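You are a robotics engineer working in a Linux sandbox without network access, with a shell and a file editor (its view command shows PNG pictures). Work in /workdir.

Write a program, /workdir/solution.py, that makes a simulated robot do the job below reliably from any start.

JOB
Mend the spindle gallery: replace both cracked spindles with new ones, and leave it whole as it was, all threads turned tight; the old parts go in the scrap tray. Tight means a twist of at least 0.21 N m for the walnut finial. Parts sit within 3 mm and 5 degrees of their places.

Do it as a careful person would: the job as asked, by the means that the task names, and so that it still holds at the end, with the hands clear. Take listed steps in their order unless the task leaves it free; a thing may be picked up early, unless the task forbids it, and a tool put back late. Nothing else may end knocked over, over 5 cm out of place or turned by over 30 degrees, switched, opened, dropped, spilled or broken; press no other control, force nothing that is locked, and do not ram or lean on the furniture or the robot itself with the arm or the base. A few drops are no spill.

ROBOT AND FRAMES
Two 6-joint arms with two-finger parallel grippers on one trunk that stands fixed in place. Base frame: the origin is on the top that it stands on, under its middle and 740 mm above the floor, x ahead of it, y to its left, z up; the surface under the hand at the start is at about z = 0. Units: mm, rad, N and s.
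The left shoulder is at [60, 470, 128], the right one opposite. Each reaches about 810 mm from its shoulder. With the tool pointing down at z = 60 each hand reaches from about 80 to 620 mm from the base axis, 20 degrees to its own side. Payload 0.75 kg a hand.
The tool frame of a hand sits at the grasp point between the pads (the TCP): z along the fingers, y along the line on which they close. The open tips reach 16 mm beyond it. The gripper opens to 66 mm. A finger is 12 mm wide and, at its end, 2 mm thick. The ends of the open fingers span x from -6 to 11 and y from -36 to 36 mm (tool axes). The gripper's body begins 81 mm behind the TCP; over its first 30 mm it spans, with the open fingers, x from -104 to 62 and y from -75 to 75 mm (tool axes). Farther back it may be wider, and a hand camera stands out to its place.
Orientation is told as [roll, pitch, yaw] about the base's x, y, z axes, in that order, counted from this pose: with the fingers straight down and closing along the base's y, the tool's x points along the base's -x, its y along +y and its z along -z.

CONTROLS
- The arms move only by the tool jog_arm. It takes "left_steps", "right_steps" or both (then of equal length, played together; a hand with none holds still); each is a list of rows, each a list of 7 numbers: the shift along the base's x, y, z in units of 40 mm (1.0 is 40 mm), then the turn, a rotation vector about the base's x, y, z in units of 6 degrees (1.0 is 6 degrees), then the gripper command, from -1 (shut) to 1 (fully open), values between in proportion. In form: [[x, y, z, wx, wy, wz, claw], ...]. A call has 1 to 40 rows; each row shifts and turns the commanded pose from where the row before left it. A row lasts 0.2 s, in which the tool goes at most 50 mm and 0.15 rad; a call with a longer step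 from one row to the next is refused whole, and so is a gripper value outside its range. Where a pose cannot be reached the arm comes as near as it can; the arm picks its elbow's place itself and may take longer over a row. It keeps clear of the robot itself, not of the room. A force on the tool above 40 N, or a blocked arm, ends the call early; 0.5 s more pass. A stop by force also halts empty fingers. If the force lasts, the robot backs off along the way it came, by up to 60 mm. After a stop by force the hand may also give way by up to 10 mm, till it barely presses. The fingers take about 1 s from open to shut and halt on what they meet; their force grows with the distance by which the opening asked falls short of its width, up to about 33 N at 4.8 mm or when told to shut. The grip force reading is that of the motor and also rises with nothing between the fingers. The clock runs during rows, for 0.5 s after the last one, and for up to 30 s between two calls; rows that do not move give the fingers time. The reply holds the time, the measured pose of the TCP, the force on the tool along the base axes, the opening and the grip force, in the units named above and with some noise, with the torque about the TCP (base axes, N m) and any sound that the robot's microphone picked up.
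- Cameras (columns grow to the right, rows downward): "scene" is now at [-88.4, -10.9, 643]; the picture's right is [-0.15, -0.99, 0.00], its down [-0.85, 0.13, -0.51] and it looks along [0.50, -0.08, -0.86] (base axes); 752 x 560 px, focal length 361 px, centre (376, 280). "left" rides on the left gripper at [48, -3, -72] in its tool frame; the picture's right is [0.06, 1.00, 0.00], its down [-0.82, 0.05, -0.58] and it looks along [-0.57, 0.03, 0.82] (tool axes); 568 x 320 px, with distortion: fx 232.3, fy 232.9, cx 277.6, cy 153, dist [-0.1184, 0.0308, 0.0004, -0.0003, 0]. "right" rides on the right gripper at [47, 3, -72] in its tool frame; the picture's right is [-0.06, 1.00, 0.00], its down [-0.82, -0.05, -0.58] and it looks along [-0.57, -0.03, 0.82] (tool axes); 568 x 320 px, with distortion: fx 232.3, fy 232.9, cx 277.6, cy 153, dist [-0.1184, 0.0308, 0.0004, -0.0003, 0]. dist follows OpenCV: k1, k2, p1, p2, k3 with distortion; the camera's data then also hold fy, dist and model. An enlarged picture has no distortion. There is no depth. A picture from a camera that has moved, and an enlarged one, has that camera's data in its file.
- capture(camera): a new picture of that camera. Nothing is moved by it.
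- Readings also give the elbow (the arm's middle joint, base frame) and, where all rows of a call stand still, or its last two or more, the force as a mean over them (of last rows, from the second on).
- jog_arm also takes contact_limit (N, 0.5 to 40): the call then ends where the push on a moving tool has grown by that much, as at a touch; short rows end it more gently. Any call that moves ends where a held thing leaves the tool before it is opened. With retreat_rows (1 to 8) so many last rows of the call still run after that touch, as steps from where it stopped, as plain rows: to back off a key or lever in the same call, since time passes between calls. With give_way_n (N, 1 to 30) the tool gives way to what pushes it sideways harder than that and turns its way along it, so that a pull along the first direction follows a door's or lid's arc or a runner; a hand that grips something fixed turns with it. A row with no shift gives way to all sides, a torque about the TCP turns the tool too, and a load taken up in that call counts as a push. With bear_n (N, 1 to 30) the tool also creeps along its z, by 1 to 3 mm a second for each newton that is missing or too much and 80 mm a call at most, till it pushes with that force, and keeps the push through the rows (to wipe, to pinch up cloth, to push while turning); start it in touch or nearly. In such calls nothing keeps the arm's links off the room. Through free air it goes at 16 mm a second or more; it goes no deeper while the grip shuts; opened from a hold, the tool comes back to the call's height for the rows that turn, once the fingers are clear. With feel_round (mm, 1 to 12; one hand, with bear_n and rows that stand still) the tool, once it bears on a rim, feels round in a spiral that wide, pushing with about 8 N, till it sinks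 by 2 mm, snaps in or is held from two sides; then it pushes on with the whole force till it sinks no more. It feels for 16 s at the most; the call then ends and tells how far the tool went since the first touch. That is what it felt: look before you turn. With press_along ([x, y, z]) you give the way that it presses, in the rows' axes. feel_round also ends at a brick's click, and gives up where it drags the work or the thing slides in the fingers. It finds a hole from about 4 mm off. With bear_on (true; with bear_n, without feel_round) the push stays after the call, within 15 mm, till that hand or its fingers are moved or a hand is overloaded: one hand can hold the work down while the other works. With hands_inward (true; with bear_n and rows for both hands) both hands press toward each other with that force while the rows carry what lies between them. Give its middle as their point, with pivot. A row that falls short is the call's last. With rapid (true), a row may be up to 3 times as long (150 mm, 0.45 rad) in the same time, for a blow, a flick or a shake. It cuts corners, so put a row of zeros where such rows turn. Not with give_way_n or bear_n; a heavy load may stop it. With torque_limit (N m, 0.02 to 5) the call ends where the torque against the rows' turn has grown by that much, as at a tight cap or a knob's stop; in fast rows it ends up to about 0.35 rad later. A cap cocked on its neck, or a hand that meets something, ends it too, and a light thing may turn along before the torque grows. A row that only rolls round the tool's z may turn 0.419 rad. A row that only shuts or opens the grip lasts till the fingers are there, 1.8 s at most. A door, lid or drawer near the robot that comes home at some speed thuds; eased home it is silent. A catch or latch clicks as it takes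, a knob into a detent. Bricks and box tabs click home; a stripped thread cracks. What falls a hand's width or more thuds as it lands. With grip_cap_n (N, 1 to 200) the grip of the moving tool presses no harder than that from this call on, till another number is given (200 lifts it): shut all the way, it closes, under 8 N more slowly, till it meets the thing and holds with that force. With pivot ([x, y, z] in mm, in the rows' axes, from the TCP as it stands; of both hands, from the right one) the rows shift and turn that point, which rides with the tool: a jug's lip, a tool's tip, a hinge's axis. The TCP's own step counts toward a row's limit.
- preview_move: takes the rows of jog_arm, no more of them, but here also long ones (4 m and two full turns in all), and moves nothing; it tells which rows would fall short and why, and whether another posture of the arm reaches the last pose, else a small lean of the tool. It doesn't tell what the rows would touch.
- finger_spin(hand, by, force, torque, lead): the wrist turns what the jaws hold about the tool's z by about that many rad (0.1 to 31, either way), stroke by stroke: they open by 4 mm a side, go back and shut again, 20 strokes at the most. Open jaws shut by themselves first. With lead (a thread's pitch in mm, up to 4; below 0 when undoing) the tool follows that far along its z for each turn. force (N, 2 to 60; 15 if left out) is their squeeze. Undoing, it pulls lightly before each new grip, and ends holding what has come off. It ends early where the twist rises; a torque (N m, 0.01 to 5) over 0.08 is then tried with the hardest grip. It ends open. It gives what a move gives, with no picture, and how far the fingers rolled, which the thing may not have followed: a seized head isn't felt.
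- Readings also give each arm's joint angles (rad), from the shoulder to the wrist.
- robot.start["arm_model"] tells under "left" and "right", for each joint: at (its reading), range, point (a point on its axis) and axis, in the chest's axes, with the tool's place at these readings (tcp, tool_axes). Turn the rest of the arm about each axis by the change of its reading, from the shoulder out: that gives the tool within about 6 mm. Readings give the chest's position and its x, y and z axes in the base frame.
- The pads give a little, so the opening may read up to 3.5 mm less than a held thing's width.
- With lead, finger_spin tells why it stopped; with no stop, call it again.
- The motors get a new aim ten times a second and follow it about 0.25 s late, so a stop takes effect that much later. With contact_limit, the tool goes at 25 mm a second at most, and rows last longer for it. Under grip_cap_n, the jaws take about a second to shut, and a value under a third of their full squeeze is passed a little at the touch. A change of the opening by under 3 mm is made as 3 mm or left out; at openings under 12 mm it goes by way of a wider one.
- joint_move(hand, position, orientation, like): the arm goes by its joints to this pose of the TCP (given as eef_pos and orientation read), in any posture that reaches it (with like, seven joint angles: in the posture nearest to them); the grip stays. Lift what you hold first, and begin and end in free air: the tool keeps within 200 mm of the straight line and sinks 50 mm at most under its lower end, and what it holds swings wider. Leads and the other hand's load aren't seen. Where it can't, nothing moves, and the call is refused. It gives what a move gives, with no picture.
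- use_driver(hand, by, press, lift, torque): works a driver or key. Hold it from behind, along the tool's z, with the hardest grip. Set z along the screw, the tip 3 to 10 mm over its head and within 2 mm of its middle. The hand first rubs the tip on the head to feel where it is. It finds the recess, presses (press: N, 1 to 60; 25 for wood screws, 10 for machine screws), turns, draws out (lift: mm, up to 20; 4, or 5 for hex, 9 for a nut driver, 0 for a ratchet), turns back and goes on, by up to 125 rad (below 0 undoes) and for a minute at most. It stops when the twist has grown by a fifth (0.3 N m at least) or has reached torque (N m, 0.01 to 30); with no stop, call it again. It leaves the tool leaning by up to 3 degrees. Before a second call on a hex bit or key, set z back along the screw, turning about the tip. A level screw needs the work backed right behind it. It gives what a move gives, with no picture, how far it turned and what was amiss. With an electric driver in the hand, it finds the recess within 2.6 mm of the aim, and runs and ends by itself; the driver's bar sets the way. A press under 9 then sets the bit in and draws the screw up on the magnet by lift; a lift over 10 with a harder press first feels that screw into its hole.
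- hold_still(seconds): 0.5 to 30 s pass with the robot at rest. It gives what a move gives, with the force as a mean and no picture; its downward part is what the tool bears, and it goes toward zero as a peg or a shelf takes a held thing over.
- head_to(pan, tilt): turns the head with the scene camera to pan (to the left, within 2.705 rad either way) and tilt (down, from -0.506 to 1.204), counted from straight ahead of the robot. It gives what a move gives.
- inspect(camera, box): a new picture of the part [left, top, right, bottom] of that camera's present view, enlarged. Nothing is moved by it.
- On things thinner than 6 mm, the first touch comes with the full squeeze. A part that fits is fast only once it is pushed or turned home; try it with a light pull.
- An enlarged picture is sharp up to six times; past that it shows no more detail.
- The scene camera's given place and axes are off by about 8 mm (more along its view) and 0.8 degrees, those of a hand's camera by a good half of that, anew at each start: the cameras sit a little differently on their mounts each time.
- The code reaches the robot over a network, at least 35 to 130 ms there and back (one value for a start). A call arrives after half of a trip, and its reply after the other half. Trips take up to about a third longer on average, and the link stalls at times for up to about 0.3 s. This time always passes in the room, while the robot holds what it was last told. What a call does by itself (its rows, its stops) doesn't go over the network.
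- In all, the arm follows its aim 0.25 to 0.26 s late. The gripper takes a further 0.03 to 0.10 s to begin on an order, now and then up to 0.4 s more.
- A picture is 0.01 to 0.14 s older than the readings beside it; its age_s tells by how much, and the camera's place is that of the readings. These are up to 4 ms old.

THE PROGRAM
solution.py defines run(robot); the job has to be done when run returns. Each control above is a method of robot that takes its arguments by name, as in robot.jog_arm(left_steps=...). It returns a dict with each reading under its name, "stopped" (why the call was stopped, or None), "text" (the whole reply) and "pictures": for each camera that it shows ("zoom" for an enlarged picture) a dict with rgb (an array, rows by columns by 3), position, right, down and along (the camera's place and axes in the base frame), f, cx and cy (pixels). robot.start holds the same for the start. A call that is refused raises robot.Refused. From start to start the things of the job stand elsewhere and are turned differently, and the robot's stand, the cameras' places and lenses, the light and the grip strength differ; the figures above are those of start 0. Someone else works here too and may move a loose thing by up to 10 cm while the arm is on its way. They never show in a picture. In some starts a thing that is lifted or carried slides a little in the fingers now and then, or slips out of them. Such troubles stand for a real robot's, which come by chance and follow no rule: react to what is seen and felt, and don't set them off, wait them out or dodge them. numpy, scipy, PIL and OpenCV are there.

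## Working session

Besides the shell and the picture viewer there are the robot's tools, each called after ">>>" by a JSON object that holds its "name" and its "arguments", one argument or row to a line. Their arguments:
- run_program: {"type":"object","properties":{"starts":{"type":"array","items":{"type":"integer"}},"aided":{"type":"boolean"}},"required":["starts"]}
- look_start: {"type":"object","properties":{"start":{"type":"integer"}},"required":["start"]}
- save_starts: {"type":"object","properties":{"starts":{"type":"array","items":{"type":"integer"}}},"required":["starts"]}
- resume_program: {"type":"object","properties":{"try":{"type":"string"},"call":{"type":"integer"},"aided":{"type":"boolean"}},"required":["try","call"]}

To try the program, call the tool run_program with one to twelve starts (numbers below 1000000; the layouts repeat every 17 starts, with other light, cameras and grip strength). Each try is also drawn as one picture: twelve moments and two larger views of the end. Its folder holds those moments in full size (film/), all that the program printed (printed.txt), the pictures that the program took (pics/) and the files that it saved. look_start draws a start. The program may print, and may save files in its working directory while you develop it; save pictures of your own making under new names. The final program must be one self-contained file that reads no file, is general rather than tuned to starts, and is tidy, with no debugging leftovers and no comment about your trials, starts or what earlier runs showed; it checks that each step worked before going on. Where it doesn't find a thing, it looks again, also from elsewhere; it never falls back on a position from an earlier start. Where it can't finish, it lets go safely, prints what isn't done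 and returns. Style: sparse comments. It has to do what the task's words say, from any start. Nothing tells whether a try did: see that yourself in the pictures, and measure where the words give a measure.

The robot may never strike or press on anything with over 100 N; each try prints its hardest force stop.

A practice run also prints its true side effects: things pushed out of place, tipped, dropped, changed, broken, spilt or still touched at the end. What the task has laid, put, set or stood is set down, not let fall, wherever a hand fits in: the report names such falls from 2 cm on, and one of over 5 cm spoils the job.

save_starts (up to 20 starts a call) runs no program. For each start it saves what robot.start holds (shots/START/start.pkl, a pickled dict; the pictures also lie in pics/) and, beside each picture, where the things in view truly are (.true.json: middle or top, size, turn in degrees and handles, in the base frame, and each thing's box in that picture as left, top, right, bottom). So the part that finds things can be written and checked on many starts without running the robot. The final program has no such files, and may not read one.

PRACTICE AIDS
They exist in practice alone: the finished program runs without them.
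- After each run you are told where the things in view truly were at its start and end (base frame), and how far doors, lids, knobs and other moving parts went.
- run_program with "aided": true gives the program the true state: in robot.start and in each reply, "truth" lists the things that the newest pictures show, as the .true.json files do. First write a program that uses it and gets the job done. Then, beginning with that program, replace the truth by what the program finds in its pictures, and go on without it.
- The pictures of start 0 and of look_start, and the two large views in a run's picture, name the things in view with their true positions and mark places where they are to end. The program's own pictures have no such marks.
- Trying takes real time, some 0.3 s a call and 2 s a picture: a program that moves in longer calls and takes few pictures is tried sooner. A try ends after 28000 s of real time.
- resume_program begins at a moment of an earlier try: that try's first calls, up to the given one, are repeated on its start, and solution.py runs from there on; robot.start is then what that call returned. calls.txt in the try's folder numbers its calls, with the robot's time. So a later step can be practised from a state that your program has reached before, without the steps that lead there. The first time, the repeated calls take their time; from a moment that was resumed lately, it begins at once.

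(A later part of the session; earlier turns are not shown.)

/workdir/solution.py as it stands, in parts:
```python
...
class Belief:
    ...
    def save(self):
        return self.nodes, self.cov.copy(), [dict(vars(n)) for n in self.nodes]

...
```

>>> {"name": "run_program", "arguments": {
  "starts": [7025,7026,7027,7029,7030,7031,7032,7033,7034]
}}

```text
start 7025: the program ran to its end; ended at 1014 s after 491 calls; force stops 0; side effects: none; picture: runs/097_start7025/film.png
truly, at the start (base frame, mm): oak rail base middle [196.0, 45.0, 77.0], turned -78.0 degrees; oak spindle middle [170.0, 168.0, 78.0], turned -78.0 degrees; oak spindle middle [141.0, 349.0, 70.0], turned -82.0 degrees; oak spindle middle [187.0, 86.0, 78.0], turned -78.0 degrees; oak spindle middle [147.0, 299.0, 70.0], turned -82.0 degrees; oak spindle middle [214.0, -37.0, 78.0], turned -78.0 degrees; oak spindle middle [223.0, -78.0, 78.0], turned -78.0 degrees; oak handrail middle [196.0, 45.0, 135.0], turned -78.0 degrees; walnut finial middle [196.0, 45.0, 161.0], turned -78.0 degrees; cracked spindle middle [178.0, 127.0, 78.0], turned -78.0 degrees; cracked spindle middle [205.0, 4.0, 78.0], turned -78.0 degrees; scrap tray top [157.0, -280.0, 4.0], turned -128.0 degrees; spindle holder middle [212.0, 333.0, 11.0], turned -82.0 degrees; walnut brace middle [321.0, 575.0, 18.0], turned -90.0 degrees; walnut brace middle [283.0, 575.0, 18.0], turned -90.0 degrees; walnut brace middle [245.0, 575.0, 18.0], turned -90.0 degrees
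truly, at the end (base frame, mm): oak rail base middle [190.0, 57.0, 77.0], turned -78.0 degrees; oak spindle middle [164.0, 180.0, 78.0], turned -78.0 degrees; oak spindle middle [199.0, 16.0, 78.0], turned 75.0 degrees; oak spindle middle [181.0, 98.0, 78.0], turned -78.0 degrees; oak spindle middle [172.0, 139.0, 78.0], turned -86.0 degrees; oak spindle middle [208.0, -25.0, 78.0], turned -78.0 degrees; oak spindle middle [217.0, -66.0, 78.0], turned -78.0 degrees; oak handrail middle [190.0, 57.0, 135.0], turned -78.0 degrees; walnut finial middle [190.0, 57.0, 161.0], turned -75.0 degrees; cracked spindle middle [174.0, -258.0, 13.0], turned -127.0 degrees; cracked spindle middle [147.0, -293.0, 13.0], turned -128.0 degrees; scrap tray top [157.0, -280.0, 4.0], turned -128.0 degrees; walnut brace middle [321.0, 575.0, 18.0], turned -90.0 degrees; walnut brace middle [283.0, 575.0, 18.0], turned -90.0 degrees; walnut brace middle [245.0, 575.0, 18.0], turned -90.0 degrees; spindle holder middle [212.0, 335.0, 11.0], turned -83.0 degrees

start 7026: the program ran to its end; ended at 934 s after 459 calls; force stops 0; side effects: none; picture: runs/097_start7026/film.png
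truly, at the start (base frame, mm): oak rail base middle [353.0, 62.0, 77.0], turned -54.0 degrees; oak spindle middle [278.0, 163.0, 78.0], turned -54.0 degrees; oak spindle middle [276.0, 348.0, 70.0], turned -94.0 degrees; oak spindle middle [328.0, 96.0, 78.0], turned -54.0 degrees; oak spindle middle [273.0, 298.0, 70.0], turned -94.0 degrees; oak spindle middle [403.0, -5.0, 78.0], turned -54.0 degrees; oak spindle middle [428.0, -39.0, 78.0], turned -54.0 degrees; oak handrail middle [353.0, 62.0, 135.0], turned -54.0 degrees; walnut finial middle [353.0, 62.0, 161.0], turned -54.0 degrees; cracked spindle middle [303.0, 130.0, 78.0], turned -54.0 degrees; cracked spindle middle [378.0, 28.0, 78.0], turned -54.0 degrees; scrap tray top [218.0, -299.0, 4.0], turned -106.0 degrees; spindle holder middle [343.0, 318.0, 11.0], turned -94.0 degrees; scrap tray middle [218.0, -299.0, 15.0], turned -106.0 degrees; leaflet middle [614.0, 58.0, 133.0], turned -89.0 degrees
truly, at the end (base frame, mm): oak rail base middle [347.0, 68.0, 77.0], turned -55.0 degrees; oak spindle middle [275.0, 171.0, 78.0], turned -55.0 degrees; oak spindle middle [371.0, 34.0, 78.0], turned -161.0 degrees; oak spindle middle [323.0, 102.0, 78.0], turned -55.0 degrees; oak spindle middle [299.0, 137.0, 78.0], turned -161.0 degrees; oak spindle middle [395.0, -1.0, 78.0], turned -55.0 degrees; oak spindle middle [420.0, -35.0, 78.0], turned -55.0 degrees; oak handrail middle [347.0, 68.0, 135.0], turned -55.0 degrees; walnut finial middle [347.0, 68.0, 161.0], turned 73.0 degrees; cracked spindle middle [221.0, -286.0, 13.0], turned -106.0 degrees; cracked spindle middle [210.0, -315.0, 13.0], turned -106.0 degrees; scrap tray top [218.0, -299.0, 4.0], turned -106.0 degrees; spindle holder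 middle [343.0, 318.0, 11.0], turned -94.0 degrees; walnut brace middle [333.0, 575.0, 18.0], turned -90.0 degrees; walnut brace middle [295.0, 575.0, 18.0], turned -90.0 degrees; walnut brace middle [371.0, 575.0, 18.0], turned -90.0 degrees

start 7027: the program ran to its end; ended at 1049 s after 490 calls; force stops 0; side effects: none; picture: runs/097_start7027/film.png
truly, at the start (base frame, mm): oak rail base middle [241.0, -19.0, 77.0], turned -57.0 degrees; oak spindle middle [172.0, 87.0, 78.0], turned -57.0 degrees; oak spindle middle [164.0, 265.0, 70.0], turned -67.0 degrees; oak spindle middle [218.0, 16.0, 78.0], turned -57.0 degrees; oak spindle middle [184.0, 219.0, 70.0], turned -67.0 degrees; oak spindle middle [287.0, -89.0, 78.0], turned -57.0 degrees; oak spindle middle [311.0, -124.0, 78.0], turned -57.0 degrees; oak handrail middle [241.0, -19.0, 135.0], turned -57.0 degrees; walnut finial middle [241.0, -19.0, 161.0], turned -57.0 degrees; cracked spindle middle [195.0, 51.0, 78.0], turned -57.0 degrees; cracked spindle middle [264.0, -54.0, 78.0], turned -57.0 degrees; scrap tray top [215.0, -306.0, 4.0], turned -79.0 degrees; spindle holder middle [237.0, 270.0, 11.0], turned -67.0 degrees; leaflet middle [575.0, 121.0, 133.0], turned -102.0 degrees; scrap tray middle [215.0, -306.0, 15.0], turned -79.0 degrees
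truly, at the end (base frame, mm): oak rail base middle [235.0, -24.0, 77.0], turned -57.0 degrees; oak spindle middle [167.0, 81.0, 78.0], turned -57.0 degrees; oak spindle middle [259.0, -59.0, 78.0], turned -69.0 degrees; oak spindle middle [213.0, 11.0, 78.0], turned -57.0 degrees; oak spindle middle [190.0, 46.0, 78.0], turned -177.0 degrees; oak spindle middle [281.0, -95.0, 78.0], turned -57.0 degrees; oak spindle middle [304.0, -130.0, 78.0], turned -57.0 degrees; oak handrail middle [236.0, -24.0, 135.0], turned -57.0 degrees; walnut finial middle [235.0, -24.0, 161.0], turned -76.0 degrees; cracked spindle middle [220.0, -339.0, 13.0], turned -79.0 degrees; cracked spindle middle [211.0, -293.0, 13.0], turned -79.0 degrees; scrap tray top [215.0, -306.0, 4.0], turned -79.0 degrees; walnut brace middle [333.0, 575.0, 18.0], turned -90.0 degrees; walnut brace middle [295.0, 575.0, 18.0], turned -90.0 degrees; walnut brace middle [371.0, 575.0, 18.0], turned -90.0 degrees; walnut brace middle [257.0, 575.0, 18.0], turned -90.0 degrees

start 7029: the program ran to its end; ended at 921 s after 450 calls; force stops 0; side effects: none; picture: runs/097_start7029/film.png
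truly, at the start (base frame, mm): oak rail base middle [305.0, 18.0, 77.0], turned -107.0 degrees; oak spindle middle [343.0, 138.0, 78.0], turned -107.0 degrees; oak spindle middle [337.0, 361.0, 70.0], turned -122.0 degrees; oak spindle middle [318.0, 58.0, 78.0], turned -107.0 degrees; oak spindle middle [311.0, 318.0, 70.0], turned -122.0 degrees; oak spindle middle [280.0, -62.0, 78.0], turned -107.0 degrees; oak spindle middle [268.0, -102.0, 78.0], turned -107.0 degrees; oak handrail middle [305.0, 18.0, 135.0], turned -107.0 degrees; walnut finial middle [305.0, 18.0, 161.0], turned -107.0 degrees; cracked spindle middle [330.0, 98.0, 78.0], turned -107.0 degrees; cracked spindle middle [293.0, -22.0, 78.0], turned -107.0 degrees; scrap tray top [317.0, -309.0, 4.0], turned -116.0 degrees; spindle holder middle [382.0, 303.0, 11.0], turned -122.0 degrees; scrap tray middle [317.0, -309.0, 15.0], turned -116.0 degrees; leaflet middle [626.0, -54.0, 133.0], turned -89.0 degrees
truly, at the end (base frame, mm): oak rail base middle [295.0, 36.0, 77.0], turned -111.0 degrees; oak spindle middle [340.0, 154.0, 78.0], turned -112.0 degrees; oak spindle middle [279.0, -3.0, 78.0], turned -175.0 degrees; oak spindle middle [310.0, 75.0, 78.0], turned -112.0 degrees; oak spindle middle [325.0, 114.0, 78.0], turned -170.0 degrees; oak spindle middle [264.0, -42.0, 78.0], turned -111.0 degrees; oak spindle middle [249.0, -81.0, 78.0], turned -111.0 degrees; oak handrail middle [294.0, 36.0, 135.0], turned -111.0 degrees; walnut finial middle [295.0, 36.0, 161.0], turned 175.0 degrees; cracked spindle middle [328.0, -288.0, 13.0], turned 64.0 degrees; cracked spindle middle [311.0, -324.0, 13.0], turned -115.0 degrees; scrap tray top [317.0, -309.0, 4.0], turned -116.0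 degrees; walnut brace middle [333.0, 575.0, 18.0], turned -90.0 degrees; walnut brace middle [295.0, 575.0, 18.0], turned -90.0 degrees; scrap tray middle [317.0, -309.0, 15.0], turned -116.0 degrees; walnut brace middle [371.0, 575.0, 18.0], turned -90.0 degrees

start 7030: the program ran to its end; ended at 967 s after 475 calls; force stops 0; side effects: none; picture: runs/097_start7030/film.png
truly, at the start (base frame, mm): oak rail base middle [322.0, -38.0, 77.0], turned -50.0 degrees; oak spindle middle [241.0, 59.0, 78.0], turned -50.0 degrees; oak spindle middle [242.0, 259.0, 70.0], turned -107.0 degrees; oak spindle middle [295.0, -5.0, 78.0], turned -50.0 degrees; oak spindle middle [227.0, 212.0, 70.0], turned -107.0 degrees; oak spindle middle [376.0, -102.0, 78.0], turned -50.0 degrees; oak spindle middle [402.0, -135.0, 78.0], turned -50.0 degrees; oak handrail middle [322.0, -38.0, 135.0], turned -50.0 degrees; walnut finial middle [322.0, -38.0, 161.0], turned -50.0 degrees; cracked spindle middle [268.0, 27.0, 78.0], turned -50.0 degrees; cracked spindle middle [349.0, -70.0, 78.0], turned -50.0 degrees; scrap tray top [218.0, -316.0, 4.0], turned -123.0 degrees; spindle holder middle [300.0, 215.0, 11.0], turned -107.0 degrees; scrap tray middle [218.0, -316.0, 15.0], turned -123.0 degrees; leaflet middle [612.0, -28.0, 133.0], turned -95.0 degrees; walnut brace middle [257.0, 475.0, 18.0], turned -90.0 degrees
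truly, at the end (base frame, mm): oak rail base middle [315.0, -44.0, 77.0], turned -50.0 degrees; oak spindle middle [234.0, 52.0, 78.0], turned -50.0 degrees; oak spindle middle [342.0, -76.0, 78.0], turned -88.0 degrees; oak spindle middle [288.0, -12.0, 78.0], turned -50.0 degrees; oak spindle middle [261.0, 20.0, 78.0], turned -116.0 degrees; oak spindle middle [370.0, -108.0, 78.0], turned -50.0 degrees; oak spindle middle [397.0, -140.0, 78.0], turned -50.0 degrees; oak handrail middle [315.0, -44.0, 135.0], turned -50.0 degrees; walnut finial middle [315.0, -44.0, 161.0], turned 116.0 degrees; cracked spindle middle [235.0, -289.0, 13.0], turned -123.0 degrees; cracked spindle middle [211.0, -329.0, 13.0], turned 58.0 degrees; scrap tray top [218.0, -316.0, 4.0], turned -123.0 degrees; walnut brace middle [333.0, 475.0, 18.0], turned -90.0 degrees; walnut brace middle [295.0, 475.0, 18.0], turned -90.0 degrees; walnut brace middle [371.0, 475.0, 18.0], turned -90.0 degrees; walnut brace middle [257.0, 475.0, 18.0], turned -90.0 degrees

start 7031: the program ran to its end; ended at 988 s after 490 calls; force stops 0; side effects: none; picture: runs/097_start7031/film.png
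truly, at the start (base frame, mm): oak rail base middle [278.0, -21.0, 77.0], turned -111.0 degrees; oak spindle middle [322.0, 97.0, 78.0], turned -111.0 degrees; oak spindle middle [130.0, 240.0, 70.0], turned -76.0 degrees; oak spindle middle [293.0, 18.0, 78.0], turned -111.0 degrees; oak spindle middle [142.0, 191.0, 70.0], turned -76.0 degrees; oak spindle middle [249.0, -100.0, 78.0], turned -111.0 degrees; oak spindle middle [234.0, -139.0, 78.0], turned -111.0 degrees; oak handrail middle [278.0, -21.0, 135.0], turned -111.0 degrees; walnut finial middle [278.0, -21.0, 161.0], turned -111.0 degrees; cracked spindle middle [308.0, 57.0, 78.0], turned -111.0 degrees; cracked spindle middle [264.0, -61.0, 78.0], turned -111.0 degrees; scrap tray top [194.0, -283.0, 4.0], turned -106.0 degrees; leaflet middle [502.0, 106.0, 133.0], turned -93.0 degrees; spindle holder middle [203.0, 233.0, 11.0], turned -76.0 degrees; scrap tray middle [194.0, -283.0, 15.0], turned -106.0 degrees
truly, at the end (base frame, mm): oak rail base middle [258.0, -30.0, 77.0], turned -115.0 degrees; oak spindle middle [311.0, 84.0, 78.0], turned -115.0 degrees; oak spindle middle [294.0, 46.0, 78.0], turned -79.0 degrees; oak spindle middle [276.0, 8.0, 78.0], turned -115.0 degrees; oak spindle middle [240.0, -68.0, 78.0], turned -104.0 degrees; oak spindle middle [222.0, -106.0, 78.0], turned -115.0 degrees; oak spindle middle [205.0, -144.0, 78.0], turned -114.0 degrees; oak handrail middle [258.0, -30.0, 135.0], turned -115.0 degrees; walnut finial middle [258.0, -30.0, 161.0], turned 168.0 degrees; cracked spindle middle [201.0, -262.0, 13.0], turned 75.0 degrees; cracked spindle middle [190.0, -300.0, 13.0], turned -106.0 degrees; scrap tray top [194.0, -283.0, 4.0], turned -106.0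 degrees; walnut brace middle [295.0, 575.0, 18.0], turned -90.0 degrees; walnut brace middle [333.0, 575.0, 18.0], turned -90.0 degrees; walnut brace middle [257.0, 575.0, 18.0], turned -90.0 degrees; walnut brace middle [371.0, 575.0, 18.0], turned -90.0 degrees

start 7032: the program ran to its end; ended at 994 s after 488 calls; force stops 0; side effects: none; picture: runs/097_start7032/film.png
truly, at the start (base frame, mm): oak rail base middle [193.0, -35.0, 77.0], turned -110.0 degrees; oak spindle middle [237.0, 83.0, 78.0], turned -110.0 degrees; oak spindle middle [215.0, 290.0, 70.0], turned -54.0 degrees; oak spindle middle [208.0, 4.0, 78.0], turned -110.0 degrees; oak spindle middle [244.0, 249.0, 70.0], turned -54.0 degrees; oak spindle middle [164.0, -114.0, 78.0], turned -110.0 degrees; oak spindle middle [149.0, -153.0, 78.0], turned -110.0 degrees; oak handrail middle [193.0, -35.0, 135.0], turned -110.0 degrees; walnut finial middle [193.0, -35.0, 161.0], turned -110.0 degrees; cracked spindle middle [222.0, 44.0, 78.0], turned -110.0 degrees; cracked spindle middle [178.0, -74.0, 78.0], turned -110.0 degrees; scrap tray top [283.0, -315.0, 4.0], turned -57.0 degrees; spindle holder middle [285.0, 310.0, 11.0], turned -54.0 degrees; leaflet middle [550.0, 91.0, 133.0], turned -99.0 degrees; scrap tray middle [283.0, -315.0, 15.0], turned -57.0 degrees
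truly, at the end (base frame, mm): oak rail base middle [183.0, -52.0, 77.0], turned -112.0 degrees; oak spindle middle [230.0, 65.0, 78.0], turned -112.0 degrees; oak spindle middle [167.0, -91.0, 78.0], turned -130.0 degrees; oak spindle middle [199.0, -13.0, 78.0], turned -112.0 degrees; oak spindle middle [215.0, 26.0, 78.0], turned -79.0 degrees; oak spindle middle [152.0, -130.0, 78.0], turned -112.0 degrees; oak spindle middle [136.0, -168.0, 78.0], turned -112.0 degrees; oak handrail middle [183.0, -52.0, 135.0], turned -112.0 degrees; walnut finial middle [183.0, -52.0, 161.0], turned -115.0 degrees; cracked spindle middle [295.0, -330.0, 13.0], turned 123.0 degrees; cracked spindle middle [274.0, -300.0, 13.0], turned 124.0 degrees; scrap tray top [283.0, -315.0, 4.0], turned -57.0 degrees; walnut brace middle [321.0, 575.0, 18.0], turned -90.0 degrees; spindle holder middle [285.0, 310.0, 11.0], turned -54.0 degrees; scrap tray middle [283.0, -315.0, 15.0], turned -57.0 degrees; walnut brace middle [283.0, 575.0, 18.0], turned -90.0 degrees

start 7033: the program ran to its end; ended at 992 s after 507 calls; force stops 0; side effects: none; picture: runs/097_start7033/film.png
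truly, at the start (base frame, mm): oak rail base middle [352.0, 71.0, 77.0], turned -135.0 degrees; oak spindle middle [441.0, 160.0, 78.0], turned -135.0 degrees; oak spindle middle [186.0, 379.0, 70.0], turned -123.0 degrees; oak spindle middle [381.0, 101.0, 78.0], turned -135.0 degrees; oak spindle middle [159.0, 337.0, 70.0], turned -123.0 degrees; oak spindle middle [292.0, 12.0, 78.0], turned -135.0 degrees; oak spindle middle [263.0, -18.0, 78.0], turned -135.0 degrees; oak handrail middle [352.0, 71.0, 135.0], turned -135.0 degrees; walnut finial middle [352.0, 71.0, 161.0], turned -135.0 degrees; cracked spindle middle [411.0, 130.0, 78.0], turned -135.0 degrees; cracked spindle middle [322.0, 41.0, 78.0], turned -135.0 degrees; scrap tray top [155.0, -196.0, 4.0], turned -59.0 degrees; spindle holder middle [230.0, 320.0, 11.0], turned -123.0 degrees; walnut brace middle [333.0, 575.0, 18.0], turned -90.0 degrees; walnut brace middle [371.0, 575.0, 18.0], turned -90.0 degrees; walnut brace middle [295.0, 575.0, 18.0], turned -90.0 degrees
truly, at the end (base frame, mm): oak rail base middle [344.0, 82.0, 77.0], turned -141.0 degrees; oak spindle middle [442.0, 161.0, 78.0], turned -141.0 degrees; oak spindle middle [311.0, 56.0, 78.0], turned -142.0 degrees; oak spindle middle [377.0, 108.0, 78.0], turned -141.0 degrees; oak spindle middle [410.0, 135.0, 78.0], turned -168.0 degrees; oak spindle middle [279.0, 30.0, 78.0], turned -141.0 degrees; oak spindle middle [246.0, 3.0, 78.0], turned -141.0 degrees; oak handrail middle [344.0, 82.0, 135.0], turned -141.0 degrees; walnut finial middle [344.0, 82.0, 161.0], turned -50.0 degrees; cracked spindle middle [168.0, -217.0, 13.0], turned -58.0 degrees; cracked spindle middle [157.0, -199.0, 13.0], turned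 121.0 degrees; scrap tray top [155.0, -196.0, 4.0], turned -59.0 degrees; walnut brace middle [333.0, 575.0, 18.0], turned -90.0 degrees; walnut brace middle [295.0, 575.0, 18.0], turned -90.0 degrees; walnut brace middle [371.0, 575.0, 18.0], turned -90.0 degrees; walnut brace middle [257.0, 575.0, 18.0], turned -90.0 degrees

start 7034: the program ran to its end; ended at 878 s after 430 calls; force stops 0; side effects: none; picture: runs/097_start7034/film.png
truly, at the start (base frame, mm): oak rail base middle [236.0, 65.0, 77.0], turned -162.0 degrees; oak spindle middle [356.0, 103.0, 78.0], turned -162.0 degrees; oak spindle middle [319.0, 358.0, 70.0], turned -107.0 degrees; oak spindle middle [305.0, 310.0, 70.0], turned -107.0 degrees; oak spindle middle [116.0, 26.0, 78.0], turned -162.0 degrees; oak handrail middle [236.0, 65.0, 135.0], turned -162.0 degrees; walnut finial middle [236.0, 65.0, 161.0], turned -162.0 degrees; cracked spindle middle [316.0, 90.0, 78.0], turned -162.0 degrees; scrap tray top [268.0, -332.0, 4.0], turned -72.0 degrees; spindle holder middle [378.0, 314.0, 11.0], turned -107.0 degrees; scrap tray middle [268.0, -332.0, 15.0], turned -72.0 degrees; walnut brace middle [371.0, 575.0, 18.0], turned -90.0 degrees; walnut brace middle [333.0, 575.0, 18.0], turned -90.0 degrees; walnut brace middle [295.0, 575.0, 18.0], turned -90.0 degrees; walnut brace middle [257.0, 575.0, 18.0], turned -90.0 degrees; walnut brace middle [219.0, 575.0, 18.0], turned -90.0 degrees
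truly, at the end (base frame, mm): oak rail base middle [233.0, 71.0, 77.0], turned -161.0 degrees; oak spindle middle [352.0, 112.0, 78.0], turned -161.0 degrees; oak spindle middle [313.0, 98.0, 78.0], turned -107.0 degrees; oak spindle middle [273.0, 85.0, 78.0], turned -161.0 degrees; oak spindle middle [194.0, 58.0, 78.0], turned 165.0 degrees; oak spindle middle [154.0, 44.0, 78.0], turned -161.0 degrees; oak spindle middle [114.0, 30.0, 78.0], turned -161.0 degrees; oak handrail middle [233.0, 71.0, 135.0], turned -161.0 degrees; walnut finial middle [233.0, 71.0, 161.0], turned 149.0 degrees; cracked spindle middle [264.0, -322.0, 13.0], turned 109.0 degrees; cracked spindle middle [278.0, -364.0, 13.0], turned 108.0 degrees; scrap tray top [268.0, -332.0, 4.0], turned -72.0 degrees; scrap tray middle [268.0, -332.0, 15.0], turned -72.0 degrees; walnut brace middle [333.0, 575.0, 18.0], turned -90.0 degrees; walnut brace middle [295.0, 575.0, 18.0], turned -90.0 degrees; spindle holder middle [378.0, 314.0, 11.0], turned -107.0 degrees
```

```bash
cd /workdir && for d in runs/097_start70*; do echo "== $d $(cat $d/printed.txt)"; done; md5sum solution.py; grep -n "open(\|pickle\|truth\|#D\|print(" solution.py; grep -n "#" solution.py | grep -v "# -----" ; python3 - <<'EOF'
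import glob
from PIL import Image, ImageDraw
ds=sorted(glob.glob('/workdir/runs/09[67]_start*'))
w,h=320,240
W=Image.new('RGB',(6*w,3*h))
for i,d in enumerate(ds):
    f=sorted(glob.glob(d+'/pics/*zoom*.png'))[-1]
    im=Image.open(f).convert('RGB'); im.thumbnail((w,h))
    ImageDraw.Draw(im).text((4,4),d[-4:]+' '+f.split('/')[-1][:3],fill=(255,255,0))
    W.paste(im,((i%6)*w,(i//6)*h))
W.save('/tmp/ends.png')
EOF
```

```text
== runs/097_start7025 
== runs/097_start7026 
== runs/097_start7027 
== runs/097_start7029 
== runs/097_start7030 
== runs/097_start7031 
== runs/097_start7032 
== runs/097_start7033 
== runs/097_start7034 
47778fb4652011f7e159bdb732502e14  solution.py
2317:        print("Not done:", "; ".join(self.undone()))
2328:                print("Trouble:", trouble)
1148:            for _ in range(2):  # again from the place found, so that a poor guess does not bend the camera's pose
1642:        if part is self.finial and tilt_of(rest) > 1:  # its top toward the arm, so that the next grasp can stand it up
1674:TIGHT = 0.37  # N m as the motors read it, friction included
1682:        self.home = Node("home")  # rides on the scene camera, whose errors then cancel
1714:            if not found and thing in self.cracked:  # the gallery can be mended without it
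1897:            arm.press(1)  # under a pull, opening fingers can catch below the bulge
1910:        angle = np.clip(angle, -37 * step, 37 * step)  # one call, as each call takes the twist it starts with for zero
```

View /tmp/ends.png

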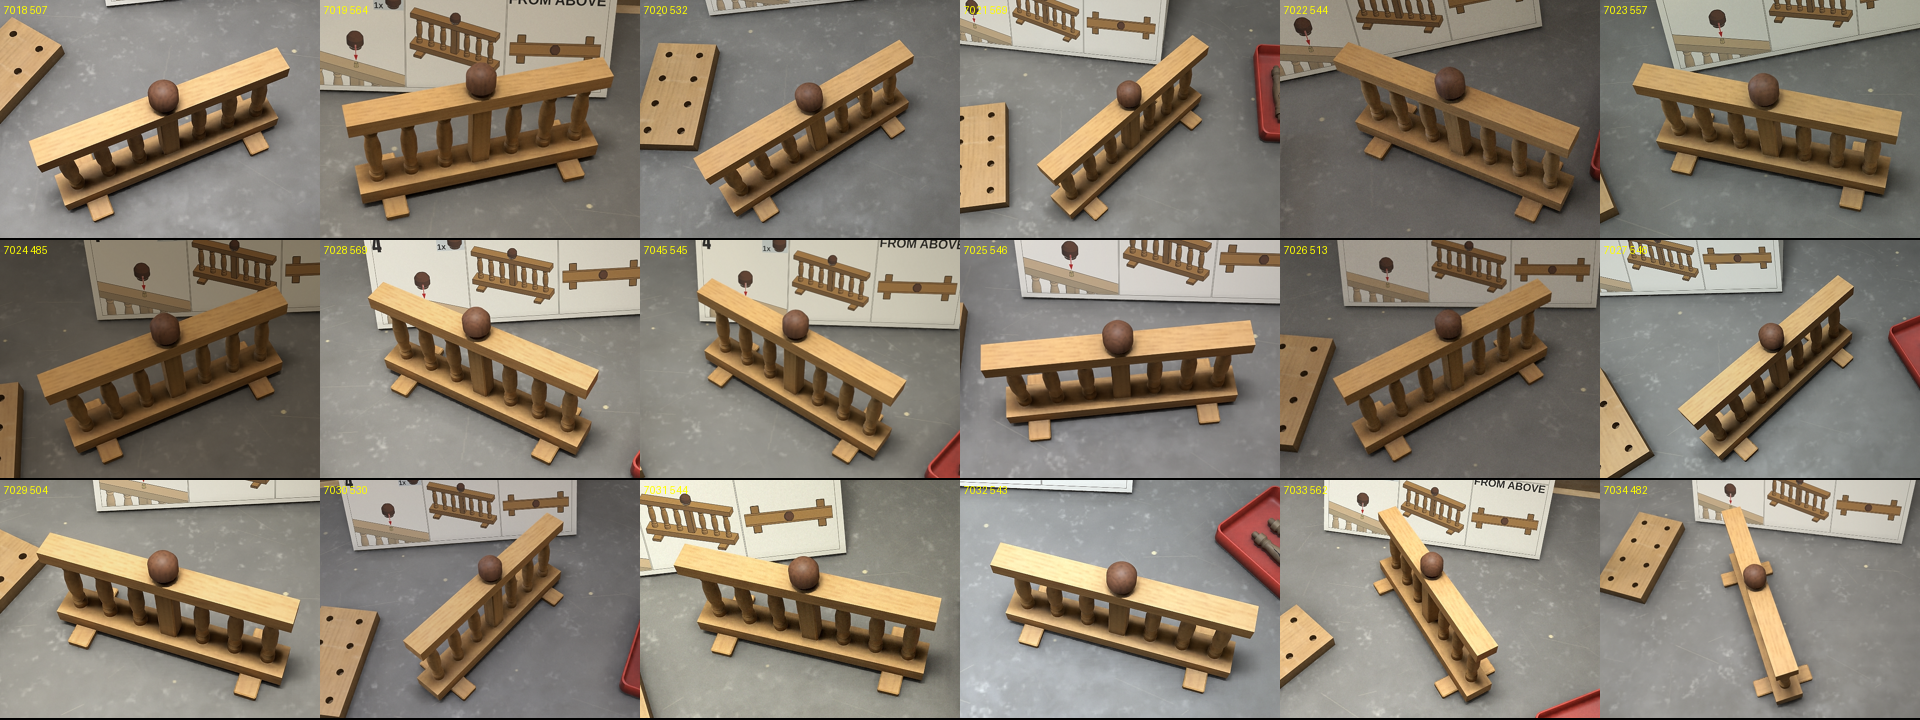

